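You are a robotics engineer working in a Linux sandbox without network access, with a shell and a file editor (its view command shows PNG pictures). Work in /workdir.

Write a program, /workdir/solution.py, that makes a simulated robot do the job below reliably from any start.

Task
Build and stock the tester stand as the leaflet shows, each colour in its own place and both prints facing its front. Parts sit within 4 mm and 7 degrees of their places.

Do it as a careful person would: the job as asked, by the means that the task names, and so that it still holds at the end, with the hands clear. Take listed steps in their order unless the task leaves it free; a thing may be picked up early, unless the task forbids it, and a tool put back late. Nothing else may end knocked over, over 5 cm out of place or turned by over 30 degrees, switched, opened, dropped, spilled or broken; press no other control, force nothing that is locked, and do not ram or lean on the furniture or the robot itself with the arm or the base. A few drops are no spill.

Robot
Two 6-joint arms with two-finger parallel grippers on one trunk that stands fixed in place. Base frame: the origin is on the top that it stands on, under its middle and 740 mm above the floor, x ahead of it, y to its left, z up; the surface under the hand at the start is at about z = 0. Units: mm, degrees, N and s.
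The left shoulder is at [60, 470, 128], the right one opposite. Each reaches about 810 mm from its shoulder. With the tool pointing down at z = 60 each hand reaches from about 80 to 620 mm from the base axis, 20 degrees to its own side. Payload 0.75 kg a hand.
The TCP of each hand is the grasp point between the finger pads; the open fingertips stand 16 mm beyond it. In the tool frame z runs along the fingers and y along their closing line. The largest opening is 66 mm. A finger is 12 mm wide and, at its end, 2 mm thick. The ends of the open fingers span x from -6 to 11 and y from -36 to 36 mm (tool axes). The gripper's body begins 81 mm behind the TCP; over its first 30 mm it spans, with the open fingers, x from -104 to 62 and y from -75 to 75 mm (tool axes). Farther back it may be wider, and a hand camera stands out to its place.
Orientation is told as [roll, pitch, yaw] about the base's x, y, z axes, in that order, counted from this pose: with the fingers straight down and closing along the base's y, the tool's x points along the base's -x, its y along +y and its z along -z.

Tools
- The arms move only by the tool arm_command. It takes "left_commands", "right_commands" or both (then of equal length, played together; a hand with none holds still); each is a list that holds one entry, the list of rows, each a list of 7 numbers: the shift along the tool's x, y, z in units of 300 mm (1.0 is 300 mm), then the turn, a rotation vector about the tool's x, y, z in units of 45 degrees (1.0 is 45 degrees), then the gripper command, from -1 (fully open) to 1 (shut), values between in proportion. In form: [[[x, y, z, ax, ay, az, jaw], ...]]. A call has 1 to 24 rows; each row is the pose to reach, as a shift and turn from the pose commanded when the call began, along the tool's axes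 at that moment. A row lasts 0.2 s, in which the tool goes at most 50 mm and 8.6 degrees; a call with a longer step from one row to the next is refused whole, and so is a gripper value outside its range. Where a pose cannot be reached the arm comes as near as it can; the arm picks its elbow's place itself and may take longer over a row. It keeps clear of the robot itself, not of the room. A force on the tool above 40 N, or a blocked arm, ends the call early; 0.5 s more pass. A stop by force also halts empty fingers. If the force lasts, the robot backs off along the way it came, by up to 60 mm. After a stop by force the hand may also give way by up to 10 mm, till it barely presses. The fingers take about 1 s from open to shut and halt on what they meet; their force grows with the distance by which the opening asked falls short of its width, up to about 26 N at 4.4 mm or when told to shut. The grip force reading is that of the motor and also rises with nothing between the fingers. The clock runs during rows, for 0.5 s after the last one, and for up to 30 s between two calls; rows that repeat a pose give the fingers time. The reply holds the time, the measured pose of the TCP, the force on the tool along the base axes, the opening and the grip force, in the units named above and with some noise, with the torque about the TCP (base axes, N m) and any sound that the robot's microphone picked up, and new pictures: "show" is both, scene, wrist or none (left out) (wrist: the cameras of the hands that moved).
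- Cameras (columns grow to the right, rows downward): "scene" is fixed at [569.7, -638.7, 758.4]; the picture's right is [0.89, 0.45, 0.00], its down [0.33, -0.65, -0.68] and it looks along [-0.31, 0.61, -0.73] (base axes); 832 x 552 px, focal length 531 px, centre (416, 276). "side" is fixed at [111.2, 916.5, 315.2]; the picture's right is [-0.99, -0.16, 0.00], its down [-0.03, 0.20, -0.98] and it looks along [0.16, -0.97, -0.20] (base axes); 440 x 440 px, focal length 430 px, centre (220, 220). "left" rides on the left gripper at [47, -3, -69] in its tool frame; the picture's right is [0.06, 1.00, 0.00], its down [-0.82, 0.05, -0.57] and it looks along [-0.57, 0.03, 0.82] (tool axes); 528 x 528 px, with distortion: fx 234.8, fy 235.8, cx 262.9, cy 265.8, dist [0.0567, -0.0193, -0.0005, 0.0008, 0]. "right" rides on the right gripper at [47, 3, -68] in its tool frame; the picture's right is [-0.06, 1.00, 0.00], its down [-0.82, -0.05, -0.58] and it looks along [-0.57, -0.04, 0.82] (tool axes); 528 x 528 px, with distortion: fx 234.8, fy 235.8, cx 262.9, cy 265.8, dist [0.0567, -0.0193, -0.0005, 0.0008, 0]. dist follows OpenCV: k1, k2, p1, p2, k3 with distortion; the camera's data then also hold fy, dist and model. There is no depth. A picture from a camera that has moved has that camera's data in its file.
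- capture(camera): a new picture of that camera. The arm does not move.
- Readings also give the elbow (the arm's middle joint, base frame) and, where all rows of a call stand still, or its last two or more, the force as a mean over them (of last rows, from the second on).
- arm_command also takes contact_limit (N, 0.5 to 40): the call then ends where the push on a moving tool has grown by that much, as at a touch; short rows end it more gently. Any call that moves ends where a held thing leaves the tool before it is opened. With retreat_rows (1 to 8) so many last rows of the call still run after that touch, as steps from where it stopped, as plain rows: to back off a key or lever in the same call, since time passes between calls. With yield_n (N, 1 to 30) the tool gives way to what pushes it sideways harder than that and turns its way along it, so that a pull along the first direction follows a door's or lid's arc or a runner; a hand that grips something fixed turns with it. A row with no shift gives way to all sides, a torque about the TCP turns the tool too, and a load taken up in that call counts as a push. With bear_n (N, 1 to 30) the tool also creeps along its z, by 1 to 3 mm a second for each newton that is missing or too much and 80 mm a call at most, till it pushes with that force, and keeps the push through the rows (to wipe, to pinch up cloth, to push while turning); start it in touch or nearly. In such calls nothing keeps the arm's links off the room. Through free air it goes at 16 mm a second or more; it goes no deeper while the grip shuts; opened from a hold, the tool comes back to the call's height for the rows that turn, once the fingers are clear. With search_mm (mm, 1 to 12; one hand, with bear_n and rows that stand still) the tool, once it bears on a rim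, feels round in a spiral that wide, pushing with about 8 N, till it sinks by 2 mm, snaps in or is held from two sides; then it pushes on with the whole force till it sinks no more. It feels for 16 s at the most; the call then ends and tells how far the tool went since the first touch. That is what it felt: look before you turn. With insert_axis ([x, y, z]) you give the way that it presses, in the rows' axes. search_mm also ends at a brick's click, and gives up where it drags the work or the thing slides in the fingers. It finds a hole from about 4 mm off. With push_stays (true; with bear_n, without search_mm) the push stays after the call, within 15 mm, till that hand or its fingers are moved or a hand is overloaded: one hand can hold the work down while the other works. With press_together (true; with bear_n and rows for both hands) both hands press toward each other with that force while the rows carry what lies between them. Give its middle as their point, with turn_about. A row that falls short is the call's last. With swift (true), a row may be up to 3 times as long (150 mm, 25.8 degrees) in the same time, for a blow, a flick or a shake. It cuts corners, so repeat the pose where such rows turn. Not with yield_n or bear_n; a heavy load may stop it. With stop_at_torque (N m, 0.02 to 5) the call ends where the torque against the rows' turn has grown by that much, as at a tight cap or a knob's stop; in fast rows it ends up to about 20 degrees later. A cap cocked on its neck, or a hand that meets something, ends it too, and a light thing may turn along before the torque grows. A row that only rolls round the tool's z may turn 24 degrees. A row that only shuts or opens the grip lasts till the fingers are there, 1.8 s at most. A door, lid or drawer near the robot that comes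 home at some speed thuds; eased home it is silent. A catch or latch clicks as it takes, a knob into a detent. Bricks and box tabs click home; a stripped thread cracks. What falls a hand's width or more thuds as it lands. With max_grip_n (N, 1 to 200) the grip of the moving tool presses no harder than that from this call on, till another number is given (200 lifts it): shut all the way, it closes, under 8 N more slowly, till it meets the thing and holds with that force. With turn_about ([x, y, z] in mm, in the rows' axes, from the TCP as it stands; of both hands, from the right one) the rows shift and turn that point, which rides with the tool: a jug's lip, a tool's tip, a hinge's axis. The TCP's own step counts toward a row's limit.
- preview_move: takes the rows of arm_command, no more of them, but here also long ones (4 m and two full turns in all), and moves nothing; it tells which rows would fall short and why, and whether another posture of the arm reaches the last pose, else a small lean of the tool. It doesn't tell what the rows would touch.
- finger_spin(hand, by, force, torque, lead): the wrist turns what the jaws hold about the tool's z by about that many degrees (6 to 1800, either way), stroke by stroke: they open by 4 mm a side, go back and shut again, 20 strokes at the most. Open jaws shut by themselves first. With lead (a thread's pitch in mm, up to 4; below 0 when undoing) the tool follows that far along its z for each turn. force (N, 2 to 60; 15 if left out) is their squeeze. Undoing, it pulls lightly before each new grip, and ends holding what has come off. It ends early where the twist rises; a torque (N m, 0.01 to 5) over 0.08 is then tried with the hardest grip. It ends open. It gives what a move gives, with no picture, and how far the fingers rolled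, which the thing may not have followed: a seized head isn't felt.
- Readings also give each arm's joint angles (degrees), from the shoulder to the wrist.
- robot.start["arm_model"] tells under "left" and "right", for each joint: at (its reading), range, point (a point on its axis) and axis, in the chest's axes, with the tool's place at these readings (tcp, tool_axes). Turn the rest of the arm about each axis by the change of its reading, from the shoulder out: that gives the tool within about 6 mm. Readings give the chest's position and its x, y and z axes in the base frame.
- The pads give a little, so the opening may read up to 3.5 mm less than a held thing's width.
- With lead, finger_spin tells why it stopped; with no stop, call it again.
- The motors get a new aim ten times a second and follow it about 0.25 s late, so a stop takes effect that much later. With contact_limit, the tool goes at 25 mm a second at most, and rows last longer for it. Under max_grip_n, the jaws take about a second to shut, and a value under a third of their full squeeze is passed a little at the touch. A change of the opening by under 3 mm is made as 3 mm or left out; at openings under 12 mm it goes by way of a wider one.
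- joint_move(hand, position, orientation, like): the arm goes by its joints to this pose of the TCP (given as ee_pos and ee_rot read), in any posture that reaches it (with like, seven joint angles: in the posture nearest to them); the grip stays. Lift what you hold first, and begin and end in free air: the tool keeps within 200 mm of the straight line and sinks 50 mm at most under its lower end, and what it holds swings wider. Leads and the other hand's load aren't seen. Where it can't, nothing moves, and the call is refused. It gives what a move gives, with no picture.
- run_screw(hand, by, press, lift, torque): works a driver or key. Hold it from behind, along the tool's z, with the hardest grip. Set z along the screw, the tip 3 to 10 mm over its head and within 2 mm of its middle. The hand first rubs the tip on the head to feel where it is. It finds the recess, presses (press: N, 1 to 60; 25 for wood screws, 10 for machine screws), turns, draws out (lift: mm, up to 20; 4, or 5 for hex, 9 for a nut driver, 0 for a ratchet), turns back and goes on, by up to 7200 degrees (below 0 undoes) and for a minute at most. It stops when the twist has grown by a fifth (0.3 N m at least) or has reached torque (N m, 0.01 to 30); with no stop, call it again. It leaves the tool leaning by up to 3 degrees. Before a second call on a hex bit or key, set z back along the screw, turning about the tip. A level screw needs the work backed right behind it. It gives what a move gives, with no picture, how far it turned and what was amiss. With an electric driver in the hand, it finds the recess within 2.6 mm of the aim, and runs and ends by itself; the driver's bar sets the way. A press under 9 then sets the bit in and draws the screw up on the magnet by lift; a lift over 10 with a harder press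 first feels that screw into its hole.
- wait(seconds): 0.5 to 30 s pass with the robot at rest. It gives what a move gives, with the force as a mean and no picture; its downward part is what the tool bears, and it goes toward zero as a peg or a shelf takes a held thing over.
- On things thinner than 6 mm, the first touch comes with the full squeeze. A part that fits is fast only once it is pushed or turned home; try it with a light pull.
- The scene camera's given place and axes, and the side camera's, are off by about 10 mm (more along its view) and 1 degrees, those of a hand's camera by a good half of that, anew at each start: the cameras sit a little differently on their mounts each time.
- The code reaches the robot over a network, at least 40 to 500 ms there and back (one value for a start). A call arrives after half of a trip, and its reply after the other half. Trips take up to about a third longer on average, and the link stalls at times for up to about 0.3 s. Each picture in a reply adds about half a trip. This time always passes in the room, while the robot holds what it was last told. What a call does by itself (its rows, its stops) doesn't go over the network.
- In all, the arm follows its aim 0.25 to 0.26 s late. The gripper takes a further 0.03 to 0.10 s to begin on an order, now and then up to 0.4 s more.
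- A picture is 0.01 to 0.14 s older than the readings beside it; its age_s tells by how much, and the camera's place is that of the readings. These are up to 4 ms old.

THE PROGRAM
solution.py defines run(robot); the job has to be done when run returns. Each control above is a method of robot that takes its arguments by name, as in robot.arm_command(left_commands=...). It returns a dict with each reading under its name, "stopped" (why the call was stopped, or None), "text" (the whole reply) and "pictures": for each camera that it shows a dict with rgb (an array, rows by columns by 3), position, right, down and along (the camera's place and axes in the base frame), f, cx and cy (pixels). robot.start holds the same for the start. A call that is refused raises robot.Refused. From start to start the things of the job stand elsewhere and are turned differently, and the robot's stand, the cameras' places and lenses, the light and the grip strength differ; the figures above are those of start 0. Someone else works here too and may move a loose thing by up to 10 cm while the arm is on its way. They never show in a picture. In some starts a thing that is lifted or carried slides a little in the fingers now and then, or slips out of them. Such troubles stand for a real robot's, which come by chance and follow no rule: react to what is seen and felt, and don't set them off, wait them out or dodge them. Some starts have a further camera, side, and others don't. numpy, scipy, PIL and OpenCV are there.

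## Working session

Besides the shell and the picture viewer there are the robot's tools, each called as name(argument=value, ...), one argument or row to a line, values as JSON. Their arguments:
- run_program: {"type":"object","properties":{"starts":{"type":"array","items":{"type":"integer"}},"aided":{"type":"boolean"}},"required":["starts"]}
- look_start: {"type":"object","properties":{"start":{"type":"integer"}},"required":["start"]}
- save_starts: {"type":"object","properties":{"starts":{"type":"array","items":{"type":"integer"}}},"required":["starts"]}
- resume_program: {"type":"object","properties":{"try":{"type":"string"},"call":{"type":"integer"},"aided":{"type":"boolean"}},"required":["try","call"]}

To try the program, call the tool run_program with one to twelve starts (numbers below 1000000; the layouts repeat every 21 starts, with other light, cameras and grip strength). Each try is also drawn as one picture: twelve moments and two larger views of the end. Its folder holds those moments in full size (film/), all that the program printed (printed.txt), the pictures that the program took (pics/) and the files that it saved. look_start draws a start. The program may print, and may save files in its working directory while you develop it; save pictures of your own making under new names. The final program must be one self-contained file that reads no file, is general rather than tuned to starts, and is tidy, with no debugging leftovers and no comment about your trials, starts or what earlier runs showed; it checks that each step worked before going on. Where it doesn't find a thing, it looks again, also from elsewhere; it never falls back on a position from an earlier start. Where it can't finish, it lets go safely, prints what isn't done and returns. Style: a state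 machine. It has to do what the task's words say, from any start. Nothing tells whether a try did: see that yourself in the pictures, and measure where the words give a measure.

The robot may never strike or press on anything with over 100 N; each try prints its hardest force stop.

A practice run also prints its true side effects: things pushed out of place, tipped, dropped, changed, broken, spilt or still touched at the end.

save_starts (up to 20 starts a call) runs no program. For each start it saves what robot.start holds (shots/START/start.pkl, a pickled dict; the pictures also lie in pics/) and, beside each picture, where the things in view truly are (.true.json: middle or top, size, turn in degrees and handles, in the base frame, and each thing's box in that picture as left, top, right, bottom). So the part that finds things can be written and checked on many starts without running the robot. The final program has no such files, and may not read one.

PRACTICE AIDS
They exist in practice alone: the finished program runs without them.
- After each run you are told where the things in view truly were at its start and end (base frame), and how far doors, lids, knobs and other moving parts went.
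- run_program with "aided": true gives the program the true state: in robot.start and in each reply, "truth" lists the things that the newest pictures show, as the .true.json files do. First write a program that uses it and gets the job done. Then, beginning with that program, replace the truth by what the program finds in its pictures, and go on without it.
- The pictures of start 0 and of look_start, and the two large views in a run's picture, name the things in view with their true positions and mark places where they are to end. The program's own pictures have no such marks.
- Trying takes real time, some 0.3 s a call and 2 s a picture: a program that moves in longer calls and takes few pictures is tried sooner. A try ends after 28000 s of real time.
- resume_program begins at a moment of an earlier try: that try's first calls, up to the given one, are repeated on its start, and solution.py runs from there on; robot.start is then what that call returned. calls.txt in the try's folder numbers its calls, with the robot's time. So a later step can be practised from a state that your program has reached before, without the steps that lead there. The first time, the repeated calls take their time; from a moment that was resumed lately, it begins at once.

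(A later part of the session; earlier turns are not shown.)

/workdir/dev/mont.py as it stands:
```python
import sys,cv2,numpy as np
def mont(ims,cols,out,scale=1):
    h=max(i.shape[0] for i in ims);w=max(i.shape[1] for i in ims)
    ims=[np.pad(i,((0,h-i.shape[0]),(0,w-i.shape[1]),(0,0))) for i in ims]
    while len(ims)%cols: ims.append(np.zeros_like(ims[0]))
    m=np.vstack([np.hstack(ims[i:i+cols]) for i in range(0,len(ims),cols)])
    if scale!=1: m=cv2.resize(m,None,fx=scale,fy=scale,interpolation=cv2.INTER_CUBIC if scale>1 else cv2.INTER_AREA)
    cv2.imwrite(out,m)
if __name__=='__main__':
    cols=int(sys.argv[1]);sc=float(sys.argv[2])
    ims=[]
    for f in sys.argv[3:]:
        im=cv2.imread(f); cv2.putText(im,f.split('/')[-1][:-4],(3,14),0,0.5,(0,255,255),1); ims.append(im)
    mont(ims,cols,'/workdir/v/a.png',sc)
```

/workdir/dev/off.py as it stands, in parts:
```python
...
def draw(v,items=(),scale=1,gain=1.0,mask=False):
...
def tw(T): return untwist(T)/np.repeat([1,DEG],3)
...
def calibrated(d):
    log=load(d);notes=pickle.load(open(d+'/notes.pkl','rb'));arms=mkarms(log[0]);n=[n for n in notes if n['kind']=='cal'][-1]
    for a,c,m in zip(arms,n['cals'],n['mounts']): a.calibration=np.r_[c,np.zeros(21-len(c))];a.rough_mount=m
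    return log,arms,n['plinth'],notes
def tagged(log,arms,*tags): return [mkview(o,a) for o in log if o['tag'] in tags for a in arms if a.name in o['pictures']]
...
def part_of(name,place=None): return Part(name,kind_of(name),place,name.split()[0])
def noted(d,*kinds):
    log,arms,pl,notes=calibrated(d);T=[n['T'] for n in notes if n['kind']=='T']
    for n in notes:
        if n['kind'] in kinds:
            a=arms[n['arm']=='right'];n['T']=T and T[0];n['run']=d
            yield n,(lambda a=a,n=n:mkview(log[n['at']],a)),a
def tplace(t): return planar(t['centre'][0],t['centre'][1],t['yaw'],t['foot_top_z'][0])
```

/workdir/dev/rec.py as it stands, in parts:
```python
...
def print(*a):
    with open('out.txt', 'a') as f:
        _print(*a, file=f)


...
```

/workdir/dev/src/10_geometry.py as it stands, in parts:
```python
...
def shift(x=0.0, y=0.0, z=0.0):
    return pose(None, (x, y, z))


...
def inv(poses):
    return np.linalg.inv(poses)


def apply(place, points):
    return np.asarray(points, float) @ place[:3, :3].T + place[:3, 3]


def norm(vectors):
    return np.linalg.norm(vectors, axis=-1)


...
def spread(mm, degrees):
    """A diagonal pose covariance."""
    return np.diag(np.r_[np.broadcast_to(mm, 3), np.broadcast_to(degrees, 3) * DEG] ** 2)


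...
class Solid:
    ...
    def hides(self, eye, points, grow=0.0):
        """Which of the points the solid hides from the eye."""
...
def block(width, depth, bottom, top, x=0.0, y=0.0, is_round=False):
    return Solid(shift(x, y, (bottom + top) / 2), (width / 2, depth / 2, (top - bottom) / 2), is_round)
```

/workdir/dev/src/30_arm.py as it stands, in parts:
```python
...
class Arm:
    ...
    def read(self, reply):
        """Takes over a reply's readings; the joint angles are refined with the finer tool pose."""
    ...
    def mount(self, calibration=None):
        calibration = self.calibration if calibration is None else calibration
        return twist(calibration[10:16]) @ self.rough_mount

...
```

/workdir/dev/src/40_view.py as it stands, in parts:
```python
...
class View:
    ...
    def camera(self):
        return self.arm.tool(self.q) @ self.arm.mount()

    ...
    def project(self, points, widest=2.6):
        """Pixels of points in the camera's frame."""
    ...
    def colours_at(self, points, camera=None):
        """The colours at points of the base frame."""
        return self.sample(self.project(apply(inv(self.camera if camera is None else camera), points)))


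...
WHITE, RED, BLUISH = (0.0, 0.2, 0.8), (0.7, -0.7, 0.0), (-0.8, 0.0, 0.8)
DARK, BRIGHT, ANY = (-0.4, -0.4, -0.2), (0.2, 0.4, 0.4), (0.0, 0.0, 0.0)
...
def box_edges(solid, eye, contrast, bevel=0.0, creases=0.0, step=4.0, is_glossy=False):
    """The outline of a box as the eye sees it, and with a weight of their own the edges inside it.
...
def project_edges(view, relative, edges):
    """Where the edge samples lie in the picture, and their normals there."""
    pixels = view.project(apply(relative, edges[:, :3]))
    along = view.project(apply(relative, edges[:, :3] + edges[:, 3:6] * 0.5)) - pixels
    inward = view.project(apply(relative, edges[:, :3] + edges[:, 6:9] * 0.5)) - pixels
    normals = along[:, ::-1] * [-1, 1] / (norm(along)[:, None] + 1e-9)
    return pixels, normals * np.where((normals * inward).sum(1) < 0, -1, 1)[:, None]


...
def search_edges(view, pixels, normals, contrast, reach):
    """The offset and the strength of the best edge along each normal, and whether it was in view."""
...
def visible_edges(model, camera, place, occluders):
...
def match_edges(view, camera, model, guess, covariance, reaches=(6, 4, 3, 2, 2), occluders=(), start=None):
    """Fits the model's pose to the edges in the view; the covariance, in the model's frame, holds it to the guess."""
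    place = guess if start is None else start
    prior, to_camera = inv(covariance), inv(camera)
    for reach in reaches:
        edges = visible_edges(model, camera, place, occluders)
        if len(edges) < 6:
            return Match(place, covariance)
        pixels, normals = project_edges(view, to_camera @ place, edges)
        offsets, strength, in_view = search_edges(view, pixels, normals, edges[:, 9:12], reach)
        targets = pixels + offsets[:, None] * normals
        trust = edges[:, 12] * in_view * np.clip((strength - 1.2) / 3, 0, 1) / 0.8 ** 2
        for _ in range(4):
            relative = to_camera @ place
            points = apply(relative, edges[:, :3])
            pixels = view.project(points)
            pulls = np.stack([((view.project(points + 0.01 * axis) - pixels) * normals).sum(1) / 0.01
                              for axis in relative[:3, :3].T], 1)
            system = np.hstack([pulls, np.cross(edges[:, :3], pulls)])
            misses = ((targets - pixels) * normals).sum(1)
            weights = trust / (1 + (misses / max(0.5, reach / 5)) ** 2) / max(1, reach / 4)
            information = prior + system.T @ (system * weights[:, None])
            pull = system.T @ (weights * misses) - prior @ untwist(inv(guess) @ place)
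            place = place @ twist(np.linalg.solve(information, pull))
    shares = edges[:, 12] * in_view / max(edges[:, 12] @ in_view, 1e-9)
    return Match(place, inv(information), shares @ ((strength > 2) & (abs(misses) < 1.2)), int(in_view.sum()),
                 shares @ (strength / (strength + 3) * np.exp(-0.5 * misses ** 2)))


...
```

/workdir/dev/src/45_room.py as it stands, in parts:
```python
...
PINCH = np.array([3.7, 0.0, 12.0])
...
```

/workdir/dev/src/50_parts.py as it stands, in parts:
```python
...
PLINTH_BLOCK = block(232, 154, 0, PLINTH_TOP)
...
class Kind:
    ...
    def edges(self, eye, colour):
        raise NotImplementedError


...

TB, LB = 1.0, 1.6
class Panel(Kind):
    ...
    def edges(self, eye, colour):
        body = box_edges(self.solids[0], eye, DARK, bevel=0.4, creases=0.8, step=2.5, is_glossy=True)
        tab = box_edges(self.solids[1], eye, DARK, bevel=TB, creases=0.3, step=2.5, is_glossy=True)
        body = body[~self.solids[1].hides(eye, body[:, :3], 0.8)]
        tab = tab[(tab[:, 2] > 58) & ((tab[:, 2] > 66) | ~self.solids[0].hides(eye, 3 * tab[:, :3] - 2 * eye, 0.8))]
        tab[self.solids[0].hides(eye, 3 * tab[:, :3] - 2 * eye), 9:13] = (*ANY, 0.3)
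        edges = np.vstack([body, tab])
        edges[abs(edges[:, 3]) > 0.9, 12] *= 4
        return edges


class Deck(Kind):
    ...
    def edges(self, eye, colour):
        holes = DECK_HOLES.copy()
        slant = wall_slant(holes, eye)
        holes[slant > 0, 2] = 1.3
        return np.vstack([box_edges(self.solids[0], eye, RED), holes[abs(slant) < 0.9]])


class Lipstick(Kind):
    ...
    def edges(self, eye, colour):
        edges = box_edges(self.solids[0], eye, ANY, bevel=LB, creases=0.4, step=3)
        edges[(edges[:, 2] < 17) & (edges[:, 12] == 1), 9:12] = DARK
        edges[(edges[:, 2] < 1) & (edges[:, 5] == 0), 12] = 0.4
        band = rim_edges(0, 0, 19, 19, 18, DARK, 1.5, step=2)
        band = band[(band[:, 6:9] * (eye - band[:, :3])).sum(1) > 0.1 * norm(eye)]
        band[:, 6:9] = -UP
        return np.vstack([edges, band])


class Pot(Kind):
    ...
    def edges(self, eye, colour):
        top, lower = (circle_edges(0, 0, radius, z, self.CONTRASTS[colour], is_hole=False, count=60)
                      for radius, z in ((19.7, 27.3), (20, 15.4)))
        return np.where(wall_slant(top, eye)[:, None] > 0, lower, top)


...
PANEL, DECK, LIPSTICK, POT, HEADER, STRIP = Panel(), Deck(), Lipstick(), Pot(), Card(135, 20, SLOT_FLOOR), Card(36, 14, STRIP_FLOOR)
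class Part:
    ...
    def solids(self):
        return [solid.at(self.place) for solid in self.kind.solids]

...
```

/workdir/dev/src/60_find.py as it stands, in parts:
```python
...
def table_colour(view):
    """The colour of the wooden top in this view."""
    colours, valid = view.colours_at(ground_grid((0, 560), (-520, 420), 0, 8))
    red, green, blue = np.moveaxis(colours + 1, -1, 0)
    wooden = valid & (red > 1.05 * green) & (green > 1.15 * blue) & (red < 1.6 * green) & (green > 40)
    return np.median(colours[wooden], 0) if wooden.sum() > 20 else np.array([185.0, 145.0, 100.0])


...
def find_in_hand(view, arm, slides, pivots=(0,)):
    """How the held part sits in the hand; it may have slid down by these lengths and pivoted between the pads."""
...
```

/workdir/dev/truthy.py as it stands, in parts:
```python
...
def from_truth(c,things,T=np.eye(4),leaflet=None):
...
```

```bash
cd /workdir && cat > dev/t_hand.py <<'E'
exec(open('/workdir/dev/off.py').read())
what=sys.argv[1]
for kv in sys.argv[2:]: exec(kv)
R=[]
for d in sorted(glob.glob(globals().get('G','runs/017_*'))):
  for n,mk,a in noted(d,'over','hover'):
    if what not in n['name'] or (n['truth'] and n['truth']['tilt']>4): continue
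    v=mk();a.held=part_of(n['name']);es=[]
    for pre in (0,-6):
        a.grip=shift(z=pre)@n['grip']
        m=find_in_hand(v,a,(0,3,6,9,12,15));es.append(tw(n['grip']@m.place))
    e=es[0];R.append(np.r_[e,m.support,m.clarity,es[1][2]-e[2],n['off'][2]])
    if globals().get('V') or abs(es[1][2]-e[2])>1.5 or abs(e[2])>2.2 or abs(n['off'][2])>3 or norm(e[:2])>2: print(d[-7:],n['at'],n['name'][:4],n['kind'][:4],e.round(1),'alt %.1f'%es[1][2],'%.2f %.2f'%(m.support,m.clarity),'tru',round(n['off'][2],1))
R=np.array(R);ok=abs(R[:,-1])<3;print(what,len(R),'mean',R[ok].mean(0),'\n   sd',R[ok].std(0),'min support',R[:,6].min())
E
python3 dev/t_hand.py panel; for lb in 0.8 1.4 2.0; do python3 dev/t_hand.py 'e lipstick' LB=$lb | tail -2; done;  python3 dev/t_hand.py deck; python3 dev/t_hand.py pot
```

```text
start12 55 side over [-0.6  0.5 -2.6 -0.5  0.8 -0.1] alt -2.6 0.58 0.47 tru -1.0
start12 58 side hove [-0.5  0.3 -2.8 -0.5  0.7 -0.1] alt -2.8 0.51 0.44 tru -0.7
panel 16 mean [-0.18  0.35 -0.07 -0.15  0.24  0.04  0.78  0.66  0.1   0.2 ] 
   sd [0.34 0.66 1.21 0.39 0.33 0.15 0.1  0.09 0.15 0.68] min support 0.5069637883008353
e lipstick 18 mean [-0.31 -0.22 -2.63  0.09  0.02 -0.01  0.9   0.69  0.   -1.11] 
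   sd [0.68 0.85 2.35 0.4  0.32 0.05 0.06 0.05 0.   0.89] min support 0.7959814528593507
e lipstick 18 mean [-0.05  0.02 -1.39  0.25 -0.07  0.01  0.9   0.68  0.14 -1.11] 
   sd [0.53 0.63 1.45 0.35 0.24 0.06 0.05 0.05 0.55 0.89] min support 0.7650695517774344
e lipstick 18 mean [-0.08 -0.   -1.32  0.27 -0.08 -0.    0.91  0.69  0.54 -1.11] 
   sd [0.5  0.49 1.45 0.32 0.31 0.07 0.04 0.05 2.1  0.89] min support 0.7937806873977087
_start4 119 lips over [ 0.3  0.1 -1.9 -0.3  0.2 -0.1] alt -1.9 0.77 0.57 tru -4.0
deck 12 mean [-0.08 -0.02 -0.33  0.01  0.27 -0.06  0.78  0.58  0.01 -1.08] 
   sd [0.18 0.05 0.95 0.19 0.17 0.1  0.02 0.02 0.01 1.22] min support 0.7456395348837204
pot 22 mean [-0.13 -0.16 -0.64  0.01 -0.02  0.    0.81  0.56  0.06 -0.84] 
   sd [0.18 0.4  1.04 0.08 0.05 0.01 0.14 0.09 0.09 0.97] min support 0.49999999999999994
```

```bash
cd /workdir && python3 dev/t_hand.py ' lipstick' LB=1.7; grep -B1 -A0 SLID runs/017_start{4,1}/out.txt | grep hand
```

```text
_start1 219 red  over [-0.3 -0.5 -2.6  0.7  0.1  0. ] alt -2.6 0.97 0.72 tru 0.3
_start1 223 red  hove [-0.2  0.1  0.   0.2  0.4 -0.1] alt 6.4 0.78 0.61 tru 0.0
_start1 249 purp over [ 0.1 -1.  -5.  -0.3 -0.1 -0.1] alt -5.0 0.88 0.72 tru -2.9
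_start1 254 purp hove [ 0.  -1.3 -5.4 -0.3  0.  -0.1] alt -5.4 0.90 0.71 tru -3.9
_start1 280 brow over [-1.5  0.3 -6.2  0.2  0.1 -0. ] alt -6.2 0.89 0.70 tru -1.1
start17 135 beig over [ 1.1  0.1 -2.6  0.4 -0.3  0.1] alt -2.6 0.91 0.69 tru 0.1
start17 138 beig hove [ 1.1  0.4 -2.7  0.6 -0.2  0.2] alt -2.7 0.91 0.67 tru -0.1
start17 306 brow over [-0.4 -0.1 -2.6 -0.1 -0.6  0. ] alt -2.6 0.98 0.77 tru -1.0
start17 309 brow hove [-0.3 -0.2 -2.5 -0.1 -0.7  0. ] alt -2.5 0.92 0.69 tru -1.7
_start4 150 beig hove [ 0.3  0.4  0.6 -0.3 -0.3  0. ] alt 4.4 0.82 0.62 tru -3.2
_start4 178 pink over [-0.4 -0.7  0.7 -0.5  0.1 -0.1] alt 3.3 0.82 0.57 tru -1.5
_start4 181 pink hove [ 0.2  0.6 -3.6 -0.1  0.2 -0. ] alt 5.1 0.79 0.60 tru -1.9
_start4 218 oran over [-0.3  0.1 -2.   0.4 -0.  -0.1] alt 6.5 0.85 0.66 tru -0.5
_start4 249 red  over [-0.4  0.1 -2.9 -0.6  0.2 -0.1] alt -2.9 0.96 0.70 tru -0.6
_start4 255 red  hove [ 0.1 -0.1 -2.4 -0.7 -0.2 -0.1] alt -2.4 0.81 0.59 tru -1.4
_start4 290 purp over [-0.3  0.7 -2.5  0.7 -0.6 -0.1] alt -2.5 0.95 0.68 tru -0.6
_start4 316 brow over [ 1.9  1.2 -5.3  0.9 -0.3 -0.1] alt -5.3 0.92 0.70 tru -0.8
_start4 324 brow hove [ 1.9  1.1 -5.   0.8 -0.3 -0.1] alt -5.0 0.89 0.71 tru -1.2
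_start4 337 brow over [ 1.3  0.7 -4.   0.5 -0.1 -0.1] alt -4.0 0.93 0.73 tru -1.1
_start4 344 brow hove [ 2.   0.9 -5.3  0.7 -0.3 -0. ] alt -5.3 0.87 0.66 tru -0.7
_start4 361 brow over [ 1.9  0.5 -5.3  0.3 -0.3 -0.1] alt -5.3 0.90 0.73 tru -0.9
 lipstick 40 mean [ 0.21  0.18 -1.99  0.22 -0.16 -0.02  0.89  0.68  0.71 -0.9 ] 
   sd [0.82 0.52 1.87 0.42 0.34 0.06 0.07 0.06 2.15 0.84] min support 0.7450076804915515
runs/017_start4/out.txt- hand over gap 55.0 (1, array([-0.7,  0.8, -4. ]))
runs/017_start4/out.txt- hand hover gap 17.8 (1, array([-0.3,  0.1, -3.2]))
runs/017_start1/out.txt- hand hover gap 17.9 (1, array([-1.3,  0.5, -3.9]))
```

```bash
cd /workdir && cat > /tmp/a.py <<'E'
exec(open('/workdir/dev/off.py').read())
LB=1.7
ims=[]
for s,at in ((4,316),(1,280),(4,218),(1,249)):
    n,mk,a=[x for x in noted('runs/017_start%d'%s,'over') if x[0]['at']==at][0]
    v=mk();p=a.held=part_of(n['name']);a.grip=n['grip'];m=find_in_hand(v,a,(0,3,6,9))
    v.rgb=(255*(v.rgb/255.)**.6).astype('u1')
    c=int(v.project(apply(inv(a.mount()),PINCH))[0])
    im=draw(v,[(p.edges,inv(n['grip']),a.mount())],6,mask=True)
    im2=draw(v,[(p.edges,m.place,a.mount())],6)
    im[(im2==(0,255,0)).all(-1)]=(0,0,255)
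    ims.append(im[(85 if at==249 else 140)*6:(85 if at==249 else 140)*6+1000,(c-42)*6:(c+42)*6])
cv2.imwrite('v/a.png',np.hstack(ims))
E
python3 /tmp/a.py
```

```text
(no output)
```

View /workdir/v/a.png

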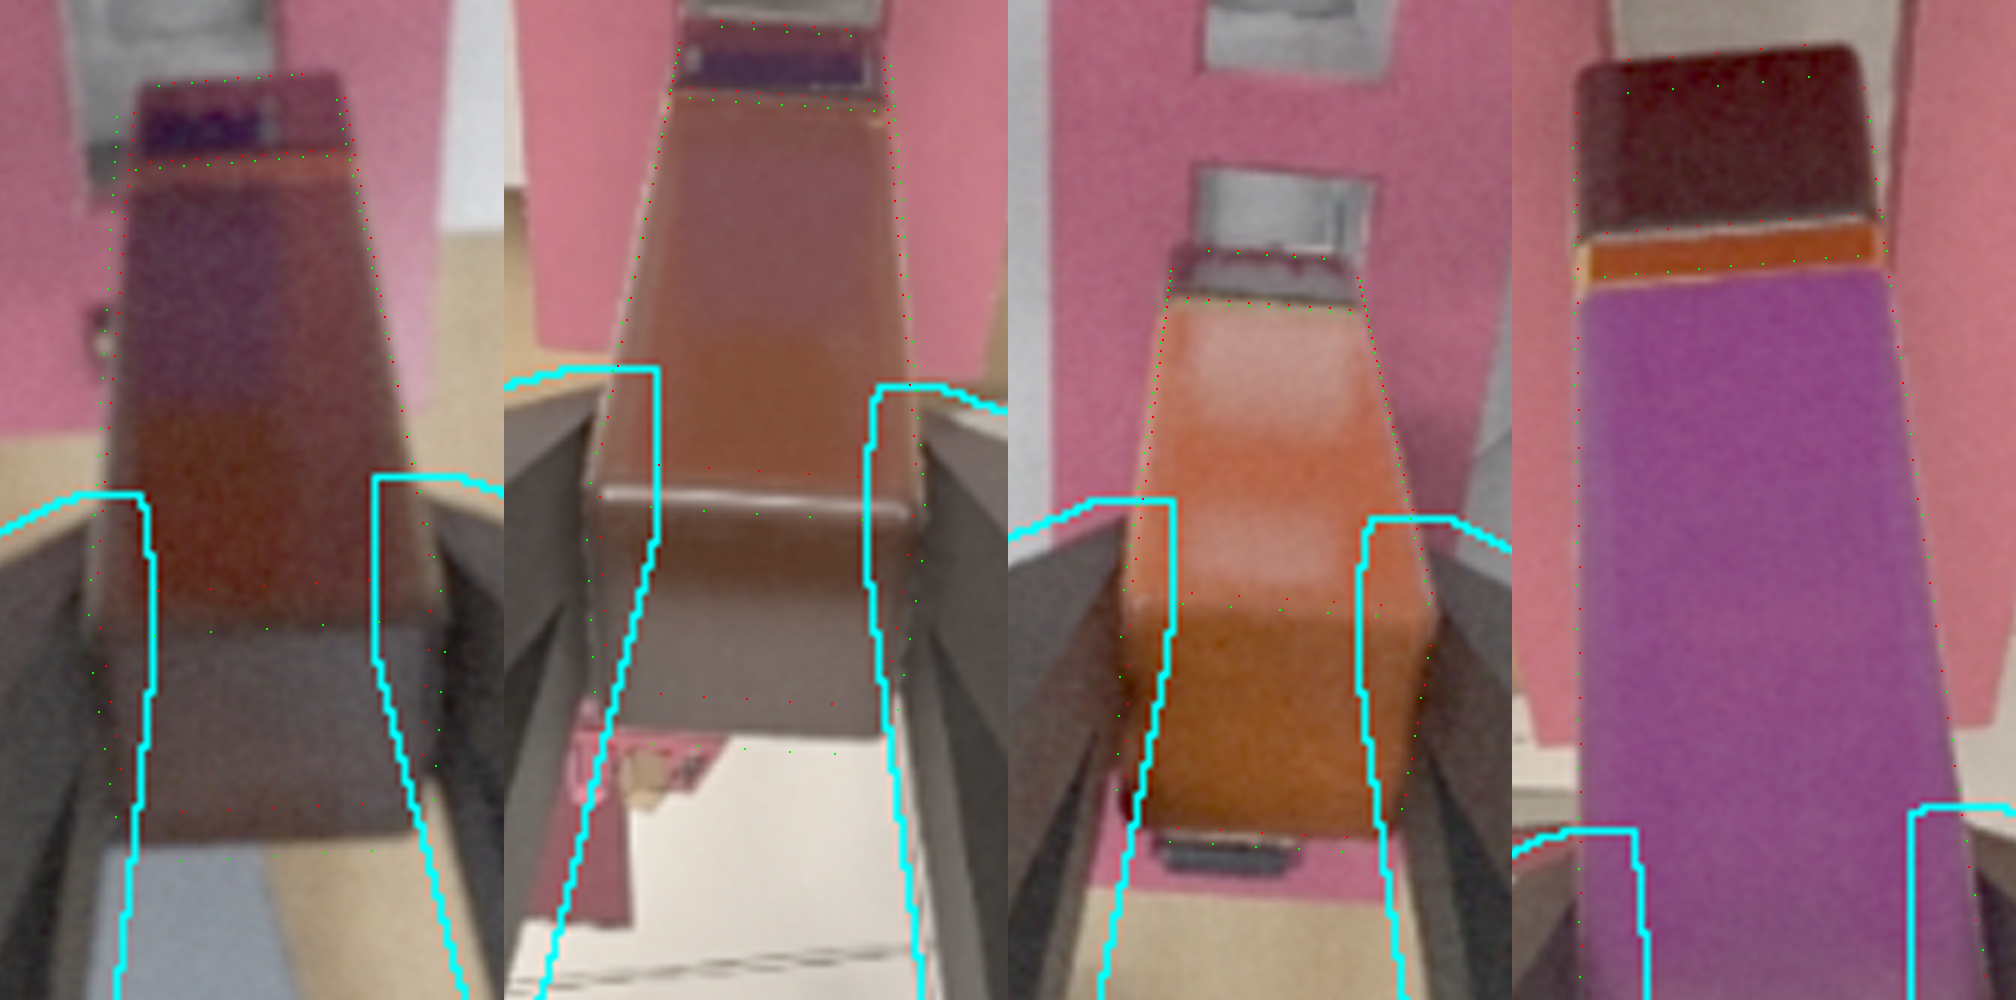

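```bash
cd /workdir && cat > dev/t_res.py <<'E'
exec(open('/workdir/dev/off.py').read())
import collections
what=sys.argv[1]
for kv in sys.argv[2:]: exec(kv)
acc=collections.defaultdict(list)
for d in sorted(glob.glob(globals().get('G','runs/017_*'))):
  for n,mk,a in noted(d,'pre'):
    if what not in n['name']: continue
    v=mk();p=part_of(n['name']);cam=v.camera
    m=match_edges(v,cam,p.edges,n['guess'],spread((2,2,.02),(.02,.02,2)),(8,5,3,2,2))
    e=visible_edges(p.edges,cam,m.place,());rel=inv(cam)@m.place
    px,nr=project_edges(v,rel,e);off,st,ok=search_edges(v,px,nr,e[:,9:12],4)
    mm=apply(rel,e[:,:3])[:,2]/235
    for x,o,s,k,f in zip(e,off,st,ok,mm):
        if k: acc[('xyz'[abs(x[3:6]).argmax()] if p.kind is not LIPSTICK and p.kind is not POT else 'lv'[int(abs(x[5])>.5)],int(x[2]//(20 if abs(x[5])>.5 else 1)),round(x[12],1) if p.kind is not PANEL else x[9:12].any())].append((o*f,s))
for k in sorted(acc):
    r=np.array(acc[k]);g=r[:,1]>2
    if len(r)>20: print(k,len(r),'found %.2f'%g.mean(),'inward mm q25/50/75',np.percentile(r[g,0],[25,50,75]),'strength %.0f'%np.median(r[g,1]))
E
python3 dev/t_res.py ' lipstick' LB=1.7; echo;  python3 dev/t_res.py pot; echo;  python3 dev/t_res.py panel; echo;  python3 dev/t_res.py deck
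```

```text
('l', 0, np.float64(0.4)) 65 found 0.98 inward mm q25/50/75 [-0.15 -0.    0.07] strength 15
('l', 1, np.float64(1.0)) 205 found 0.99 inward mm q25/50/75 [-0.84 -0.5  -0.16] strength 7
('l', 18, np.float64(1.5)) 486 found 1.00 inward mm q25/50/75 [-0.12 -0.03  0.03] strength 18
('l', 72, np.float64(1.0)) 575 found 1.00 inward mm q25/50/75 [-0.01  0.13  0.31] strength 17
('l', 73, np.float64(0.4)) 270 found 1.00 inward mm q25/50/75 [-0.5   0.19  0.58] strength 11
('l', 73, np.float64(1.0)) 225 found 0.99 inward mm q25/50/75 [0.04 0.25 0.49] strength 17
('v', 0, np.float64(1.0)) 648 found 0.91 inward mm q25/50/75 [-0.02  0.22  0.45] strength 9
('v', 1, np.float64(1.0)) 648 found 1.00 inward mm q25/50/75 [-0.17 -0.02  0.18] strength 12
('v', 2, np.float64(1.0)) 756 found 1.00 inward mm q25/50/75 [-0.08  0.06  0.23] strength 12
('v', 3, np.float64(1.0)) 425 found 1.00 inward mm q25/50/75 [-0.06  0.06  0.22] strength 13

('l', 15, np.float64(1.0)) 564 found 0.95 inward mm q25/50/75 [-0.02  0.23  0.63] strength 9
('l', 27, np.float64(1.0)) 1000 found 0.99 inward mm q25/50/75 [-0.13  0.02  0.17] strength 14

('x', 0, np.True_) 72 found 0.88 inward mm q25/50/75 [-2.   -1.7  -0.72] strength 15
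('x', 55, np.False_) 72 found 1.00 inward mm q25/50/75 [-0.08 -0.    0.08] strength 12
('x', 55, np.True_) 66 found 1.00 inward mm q25/50/75 [-0.21 -0.06  0.19] strength 31
('x', 67, np.False_) 140 found 0.94 inward mm q25/50/75 [-0.4  -0.07  0.62] strength 7
('y', 0, np.True_) 233 found 1.00 inward mm q25/50/75 [-1.68 -1.45 -0.53] strength 13
('y', 55, np.False_) 109 found 1.00 inward mm q25/50/75 [-0.16 -0.02  0.11] strength 17
('y', 55, np.True_) 358 found 1.00 inward mm q25/50/75 [-0.27 -0.05  0.04] strength 18
('y', 67, np.False_) 77 found 1.00 inward mm q25/50/75 [-0.29 -0.2  -0.15] strength 18
('y', 67, np.True_) 252 found 1.00 inward mm q25/50/75 [-0.28 -0.02  0.08] strength 21
('z', 0, np.False_) 88 found 0.97 inward mm q25/50/75 [-2.   -1.89 -0.2 ] strength 11
('z', 0, np.True_) 348 found 0.88 inward mm q25/50/75 [-1.71 -1.39 -0.54] strength 15
('z', 1, np.False_) 88 found 0.98 inward mm q25/50/75 [-0.97 -0.6   0.15] strength 8
('z', 1, np.True_) 343 found 0.93 inward mm q25/50/75 [-1.3  -0.81 -0.05] strength 15
('z', 2, np.False_) 66 found 1.00 inward mm q25/50/75 [-0.94 -0.19  0.15] strength 9
('z', 2, np.True_) 272 found 0.96 inward mm q25/50/75 [-0.47  0.05  0.32] strength 13

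('x', 1, np.float64(0.6)) 668 found 0.88 inward mm q25/50/75 [0.2  0.35 0.51] strength 9
('x', 6, np.float64(1.0)) 1023 found 0.99 inward mm q25/50/75 [0.01 0.2  0.35] strength 11
('y', 1, np.float64(0.6)) 212 found 0.96 inward mm q25/50/75 [0.05 0.28 0.61] strength 7
('y', 4, np.float64(0.6)) 164 found 1.00 inward mm q25/50/75 [-0.    0.1   0.35] strength 12
('y', 6, np.float64(1.0)) 168 found 1.00 inward mm q25/50/75 [0.08 0.45 0.85] strength 10
```

```bash
cd /workdir && python3 - <<'E'
p='dev/src/40_view.py';s=open(p).read()
s=s.replace('''    """Where the edge samples lie in the picture, and their normals there."""''','''    """Where the edge samples lie in the picture, their normals there, and the pixels to a mm along them."""''')
s=s.replace("    return pixels, normals * np.where((normals * inward).sum(1) < 0, -1, 1)[:, None]","    return pixels, normals * np.where((normals * inward).sum(1) < 0, -1, 1)[:, None], 2 * norm(along)")
s=s.replace("        pixels, normals = project_edges(view, to_camera @ place, edges)\n","        pixels, normals, scale = project_edges(view, to_camera @ place, edges)\n")
s=s.replace("        trust = edges[:, 12] * in_view * np.clip((strength - 1.2) / 3, 0, 1) / 0.8 ** 2\n","        worth = edges[:, 12] * in_view * np.clip(scale, 0.3, 3)\n        trust = worth * np.clip((strength - 1.2) / 3, 0, 1) / 0.8 ** 2\n")
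s=s.replace("shares = edges[:, 12] * in_view / max(edges[:, 12] @ in_view, 1e-9)","shares = worth / max(worth.sum(), 1e-9)")
open(p,'w').write(s)
p='dev/src/50_parts.py';s=open(p).read()
s=s.replace("edges = box_edges(self.solids[0], eye, ANY, bevel=LB, creases=0.4, step=3)","edges = box_edges(block(LW, LW, 0, LH), eye, ANY, bevel=LB, creases=0.4, step=2)\n        edges[edges[:, 5] != 0, 12] *= LV")
s=s.replace("(edges[:, 2] < 17) & (edges[:, 12] == 1), 9:12] = DARK","(edges[:, 2] < 17) & (edges[:, 12] > 0.4), 9:12] = DARK").replace("edges[(edges[:, 2] < 1) & (edges[:, 5] == 0), 12] = 0.4","edges[(edges[:, 2] < 2) & (edges[:, 5] == 0), 12] = 0.4")
s=s.replace("TB, LB = 1.0, 1.6","TB, LB, LW, LH, LV = 1.0, 1.8, 18.8, 73.8, .5")
s=s.replace("for radius, z in ((19.7, 27.3), (20, 15.4)))","for radius, z in ((19.7, 27.3), (19.9, 15.7)))")
s=s.replace("np.vstack([box_edges(self.solids[0], eye, RED), holes","np.vstack([box_edges(self.solids[0], eye, RED, bevel=0.6), holes")
s=s.replace("edges[abs(edges[:, 3]) > 0.9, 12] *= 4","edges[abs(edges[:, 3]) > 0.9, 12] *= 2.5")
open(p,'w').write(s)
E
python3 dev/t_hand.py ' lipstick'; python3 dev/t_hand.py ' lipstick' LW=18.4 | tail -2; python3 dev/t_hand.py panel;  python3 dev/t_hand.py pot; python3 dev/t_hand.py deck
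```

```text
_start1 254 purp hove [-0.2  1.1 -2.1  0.1  0.1 -0.3] alt -2.1 0.88 0.69 tru -3.9
start17 138 beig hove [ 0.9  0.5 -2.6  0.6  0.   0.2] alt -2.6 0.91 0.68 tru -0.1
start17 205 oran over [-0.3  0.1  0.7  0.2  0.1 -0. ] alt 3.3 0.90 0.71 tru -1.5
_start4 147 beig over [-0.4 -0.9 -3.7  0.3  0.2 -0.1] alt -3.7 0.86 0.64 tru -2.4
_start4 150 beig hove [-0.7 -0.7 -3.2  0.4  0.3 -0. ] alt 5.3 0.81 0.63 tru -3.2
_start4 178 pink over [ 0.1  0.5 -3.6 -0.5 -0.  -0.2] alt 8.3 0.76 0.60 tru -1.5
_start4 181 pink hove [ 0.3 -0.3 -0.2 -0.2  0.1 -0.1] alt 5.2 0.83 0.62 tru -1.9
_start4 218 oran over [ 0.5 -0.2  0.1  0.1 -0.5 -0.1] alt 7.5 0.89 0.71 tru -0.5
 lipstick 40 mean [ 0.01  0.15 -0.78  0.17 -0.12 -0.06  0.92  0.71  0.77 -0.9 ] 
   sd [0.58 0.46 1.08 0.35 0.49 0.11 0.05 0.04 2.34 0.84] min support 0.7628062840728701
 lipstick 40 mean [-0.04  0.19 -0.09  0.12 -0.06 -0.05  0.92  0.71  0.76 -0.9 ] 
   sd [0.65 0.46 0.95 0.33 0.38 0.1  0.05 0.05 1.69 0.84] min support 0.8257394854895718
start12 58 side hove [-1.2  1.6 -1.5 -0.4  1.3 -0.1] alt -1.5 0.88 0.71 tru -0.7
start12 108 side hove [-1.4  1.6 -0.4 -0.6  1.4 -0.1] alt -0.4 0.91 0.76 tru 0.3
panel 16 mean [-0.25  0.55 -0.   -0.13  0.29  0.04  0.86  0.74  0.15  0.2 ] 
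   sd [0.51 0.84 0.84 0.4  0.48 0.14 0.04 0.04 0.25 0.68] min support 0.783115273177339
_start4 434 yell hove [-0.3 -0.6 -1.5 -0.1 -0.   0. ] alt 7.5 0.44 0.36 tru -2.5
pot 22 mean [-0.18 -0.22 -0.42  0.01 -0.05  0.    0.8   0.56  0.45 -0.84] 
   sd [0.19 0.44 1.08 0.15 0.15 0.01 0.15 0.1  1.88 0.97] min support 0.4429658335684949
start12 194 lips hove [ 0.   0.   2.3  0.5  0.2 -0.2] alt 2.4 0.77 0.56 tru 2.3
_start4 119 lips over [-0.4  0.1 -1.4 -0.4  0.2 -0.1] alt -1.4 0.72 0.55 tru -4.0
deck 12 mean [-0.02 -0.02  0.12 -0.    0.24 -0.06  0.77  0.57 -0.   -1.08] 
   sd [0.17 0.04 0.95 0.27 0.16 0.11 0.02 0.03 0.01 1.22] min support 0.7240873003386086
```

```bash
cd /workdir && sed -i 's/creases=0.4, step=2)/creases=LC, step=2)/; s/TB, LB, LW, LH, LV = 1.0, 1.8, 18.8, 73.8, .5/TB, LB, LW, LH, LV, LC = 1.0, 1.8, 18.6, 73.8, .5, 1/' dev/src/50_parts.py && python3 dev/t_hand.py ' lipstick'; cat > /tmp/a.py <<'E'
exec(open('/workdir/dev/off.py').read())
log,arms,pl,notes=calibrated('runs/011_start14')
V=tagged(log,arms,'survey','leaflet');print(len(V))
mont([draw(v) for v in V],5,'v/a.png',.76)
E
python3 /tmp/a.py
```

```text
_start1 254 purp hove [-0.1  1.1 -2.  -0.1  0.  -0.3] alt -2.0 0.94 0.75 tru -3.9
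start17 209 oran hove [-0.4 -0.5 -1.1  0.1  0.2 -0. ] alt 4.8 0.79 0.64 tru -1.2
_start4 147 beig over [-0.4 -0.9 -3.9  0.7  0.2 -0.1] alt -3.9 0.87 0.64 tru -2.4
_start4 150 beig hove [-0.5  0.2  0.7 -0.3  0.1  0.1] alt 0.7 0.85 0.61 tru -3.2
_start4 178 pink over [ 0.2  0.4 -3.6 -0.8 -0.1 -0.2] alt -3.6 0.82 0.58 tru -1.5
_start4 181 pink hove [ 0.4 -0.4 -0.5 -0.7 -0.1 -0.1] alt 5.1 0.77 0.57 tru -1.9
 lipstick 40 mean [-0.04  0.15 -0.54  0.13 -0.04 -0.06  0.93  0.7   0.4  -0.9 ] 
   sd [0.62 0.47 1.12 0.4  0.61 0.11 0.06 0.06 1.27 0.84] min support 0.770870429789926
13
```

View /workdir/v/a.png

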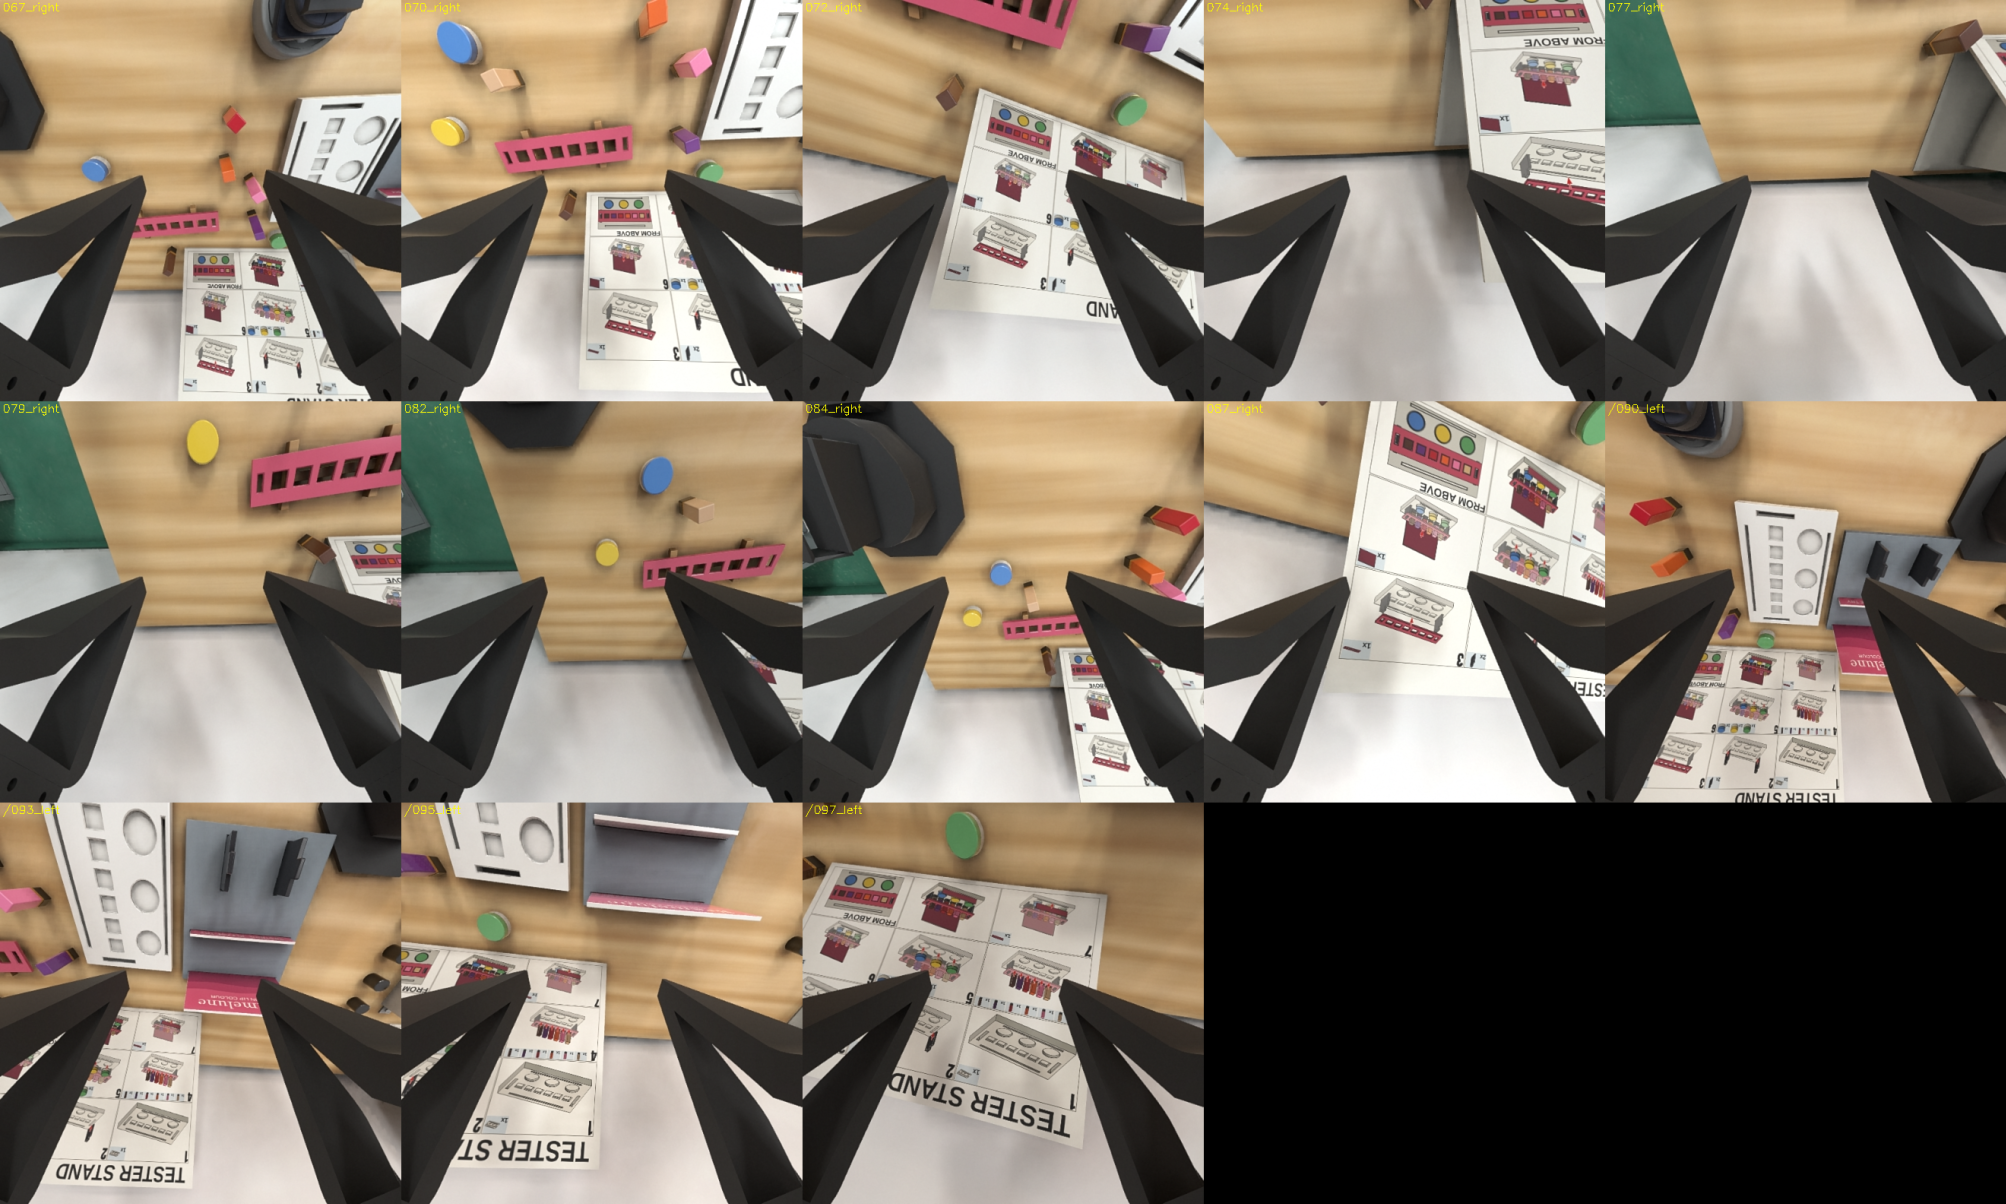

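```bash
cd /workdir && python3 dev/mont.py 6 0.36 $(for n in $(seq 0 23); do echo shots/$n/pics/000_scene.png; done)
```

```text
(no output)
```

View /workdir/v/a.png

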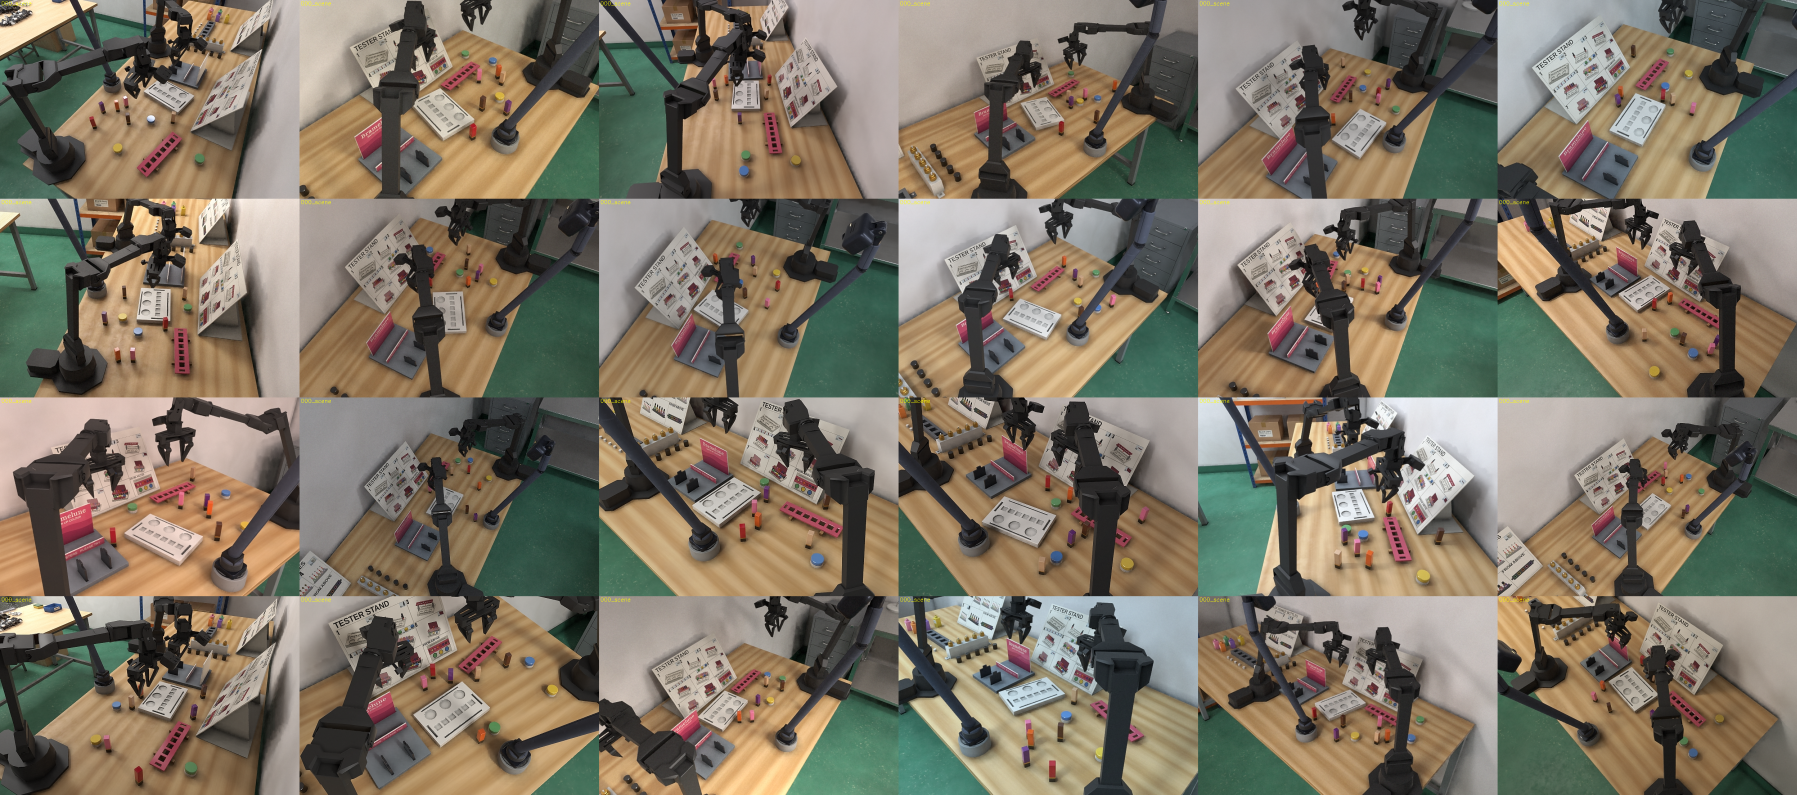

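```bash
cd /workdir && cat >> dev/off.py <<'E'
exec(open('/workdir/dev/truthy.py').read())
def surveyed(d,tags=('survey','leaflet','cal')):
    log,arms,pl,notes=calibrated(d)
    things=[t for o in log if o['tag'] in ('survey','leaflet','cal','start',None) for t in o.get('truth',[])]
    T=pl@inv(tplace([t for t in things if t['name']=='tester plinth'][0]))
    c=types.SimpleNamespace(plinth=pl);from_truth(c,things,T)
    c.T=T;c.leaflet=[t for t in things if t['name']=='leaflet'][:1];c.arms=arms
    return tagged(log,arms,*tags),c
E
cat > /tmp/a.py <<'E'
exec(open('/workdir/dev/off.py').read())
import collections
acc=collections.defaultdict(list)
for d in sorted(glob.glob('runs/011_*')):
    if d.endswith('t4'): continue
    V,c=surveyed(d);loc=collections.defaultdict(list)
    for v in V:
        tb=table_colour(v);eye=v.camera[:3,3]
        def add(k,pt,part=None):
            if norm(pt-eye)>520: return
            if any(s.hides(eye,pt[None],1)[0] for p in c.parts if p is not part for s in p.solids()) or PLINTH_BLOCK.at(c.plinth).hides(eye,pt[None])[0] or any(s.hides(eye,pt[None])[0] for s in c.fixtures.get('leaflet',[])): return
            col,ok=v.colours_at(pt[None])
            if ok[0] and apply(inv(v.camera),pt)[2]>50: loc[k].append(np.log((col[0]+4)/(tb+4)))
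        for p in c.parts:
            if p.kind is LIPSTICK:
                add(p.name,apply(p.place,(0,0,55)),p)
                if norm((eye-p.place[:3,3])[:2])>.5*eye[2]: add('base',apply(p.place,(0,0,3)),p)
            if p.kind is POT: add(p.name,apply(p.place,(0,0,26)),p)
            if p.kind is DECK: add('deck',apply(p.place,(0,19,6)),p)
            if p.kind is STRIP: add('rack',apply(p.place,(0,-25,12.5)))
    for k in loc: acc[k].append(np.r_[np.median(loc[k],0),np.median(abs(np.array(loc[k])-np.median(loc[k],0)),0)])
    print(d,tb)
for k in sorted(acc):
    r=np.array(acc[k]);M=np.array([[1/3,1/3,1/3],[1,-1,0],[0,-1,1]]).T
    x=r[:,:3]@M;print('%-16s'%k,'lum,r-g,b-g',x.mean(0),'sd',x.std(0),'mad',r[:,3:].mean(0))
E
python3 /tmp/a.py
```

```text
runs/011_start0 [157.17 127.36  90.3 ]
runs/011_start1 [170.38 133.88  90.98]
runs/011_start11 [159.26 130.55  94.56]
runs/011_start14 [155.17 125.03  87.09]
runs/011_start15 [107.79  83.33  57.66]
runs/011_start5 [144.62 121.85  88.78]
runs/011_start8 [149.75 115.3   80.47]
base             lum,r-g,b-g [-1.16  0.09 -0.1 ] sd [0.16 0.06 0.08] mad [0.32 0.28 0.23]
beige lipstick   lum,r-g,b-g [-0.03  0.05  0.04] sd [0.09 0.02 0.02] mad [0.07 0.1  0.11]
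blue balm pot    lum,r-g,b-g [-0.1  -0.58  0.7 ] sd [0.03 0.03 0.02] mad [0.05 0.04 0.03]
brown lipstick   lum,r-g,b-g [-0.92  0.25 -0.02] sd [0.07 0.02 0.05] mad [0.06 0.09 0.15]
deck             lum,r-g,b-g [-0.14  0.56  0.54] sd [0.03 0.01 0.01] mad [0.02 0.04 0.03]
green balm pot   lum,r-g,b-g [-0.16 -0.62 -0.06] sd [0.06 0.04 0.02] mad [0.03 0.02 0.03]
orange lipstick  lum,r-g,b-g [-0.5   0.63 -0.47] sd [0.18 0.05 0.03] mad [0.06 0.1  0.15]
pink lipstick    lum,r-g,b-g [-0.01  0.42  0.52] sd [0.15 0.04 0.05] mad [0.07 0.11 0.11]
purple lipstick  lum,r-g,b-g [-0.52  0.38  0.92] sd [0.09 0.06 0.12] mad [0.06 0.09 0.09]
rack             lum,r-g,b-g [-0.18 -0.22  0.38] sd [0.05 0.01 0.01] mad [0.04 0.04 0.05]
red lipstick     lum,r-g,b-g [-0.68  0.99  0.35] sd [0.09 0.1  0.1 ] mad [0.07 0.15 0.17]
yellow balm pot  lum,r-g,b-g [ 0.01 -0.05 -0.58] sd [0.02 0.01 0.04] mad [0.01 0.02 0.07]
```

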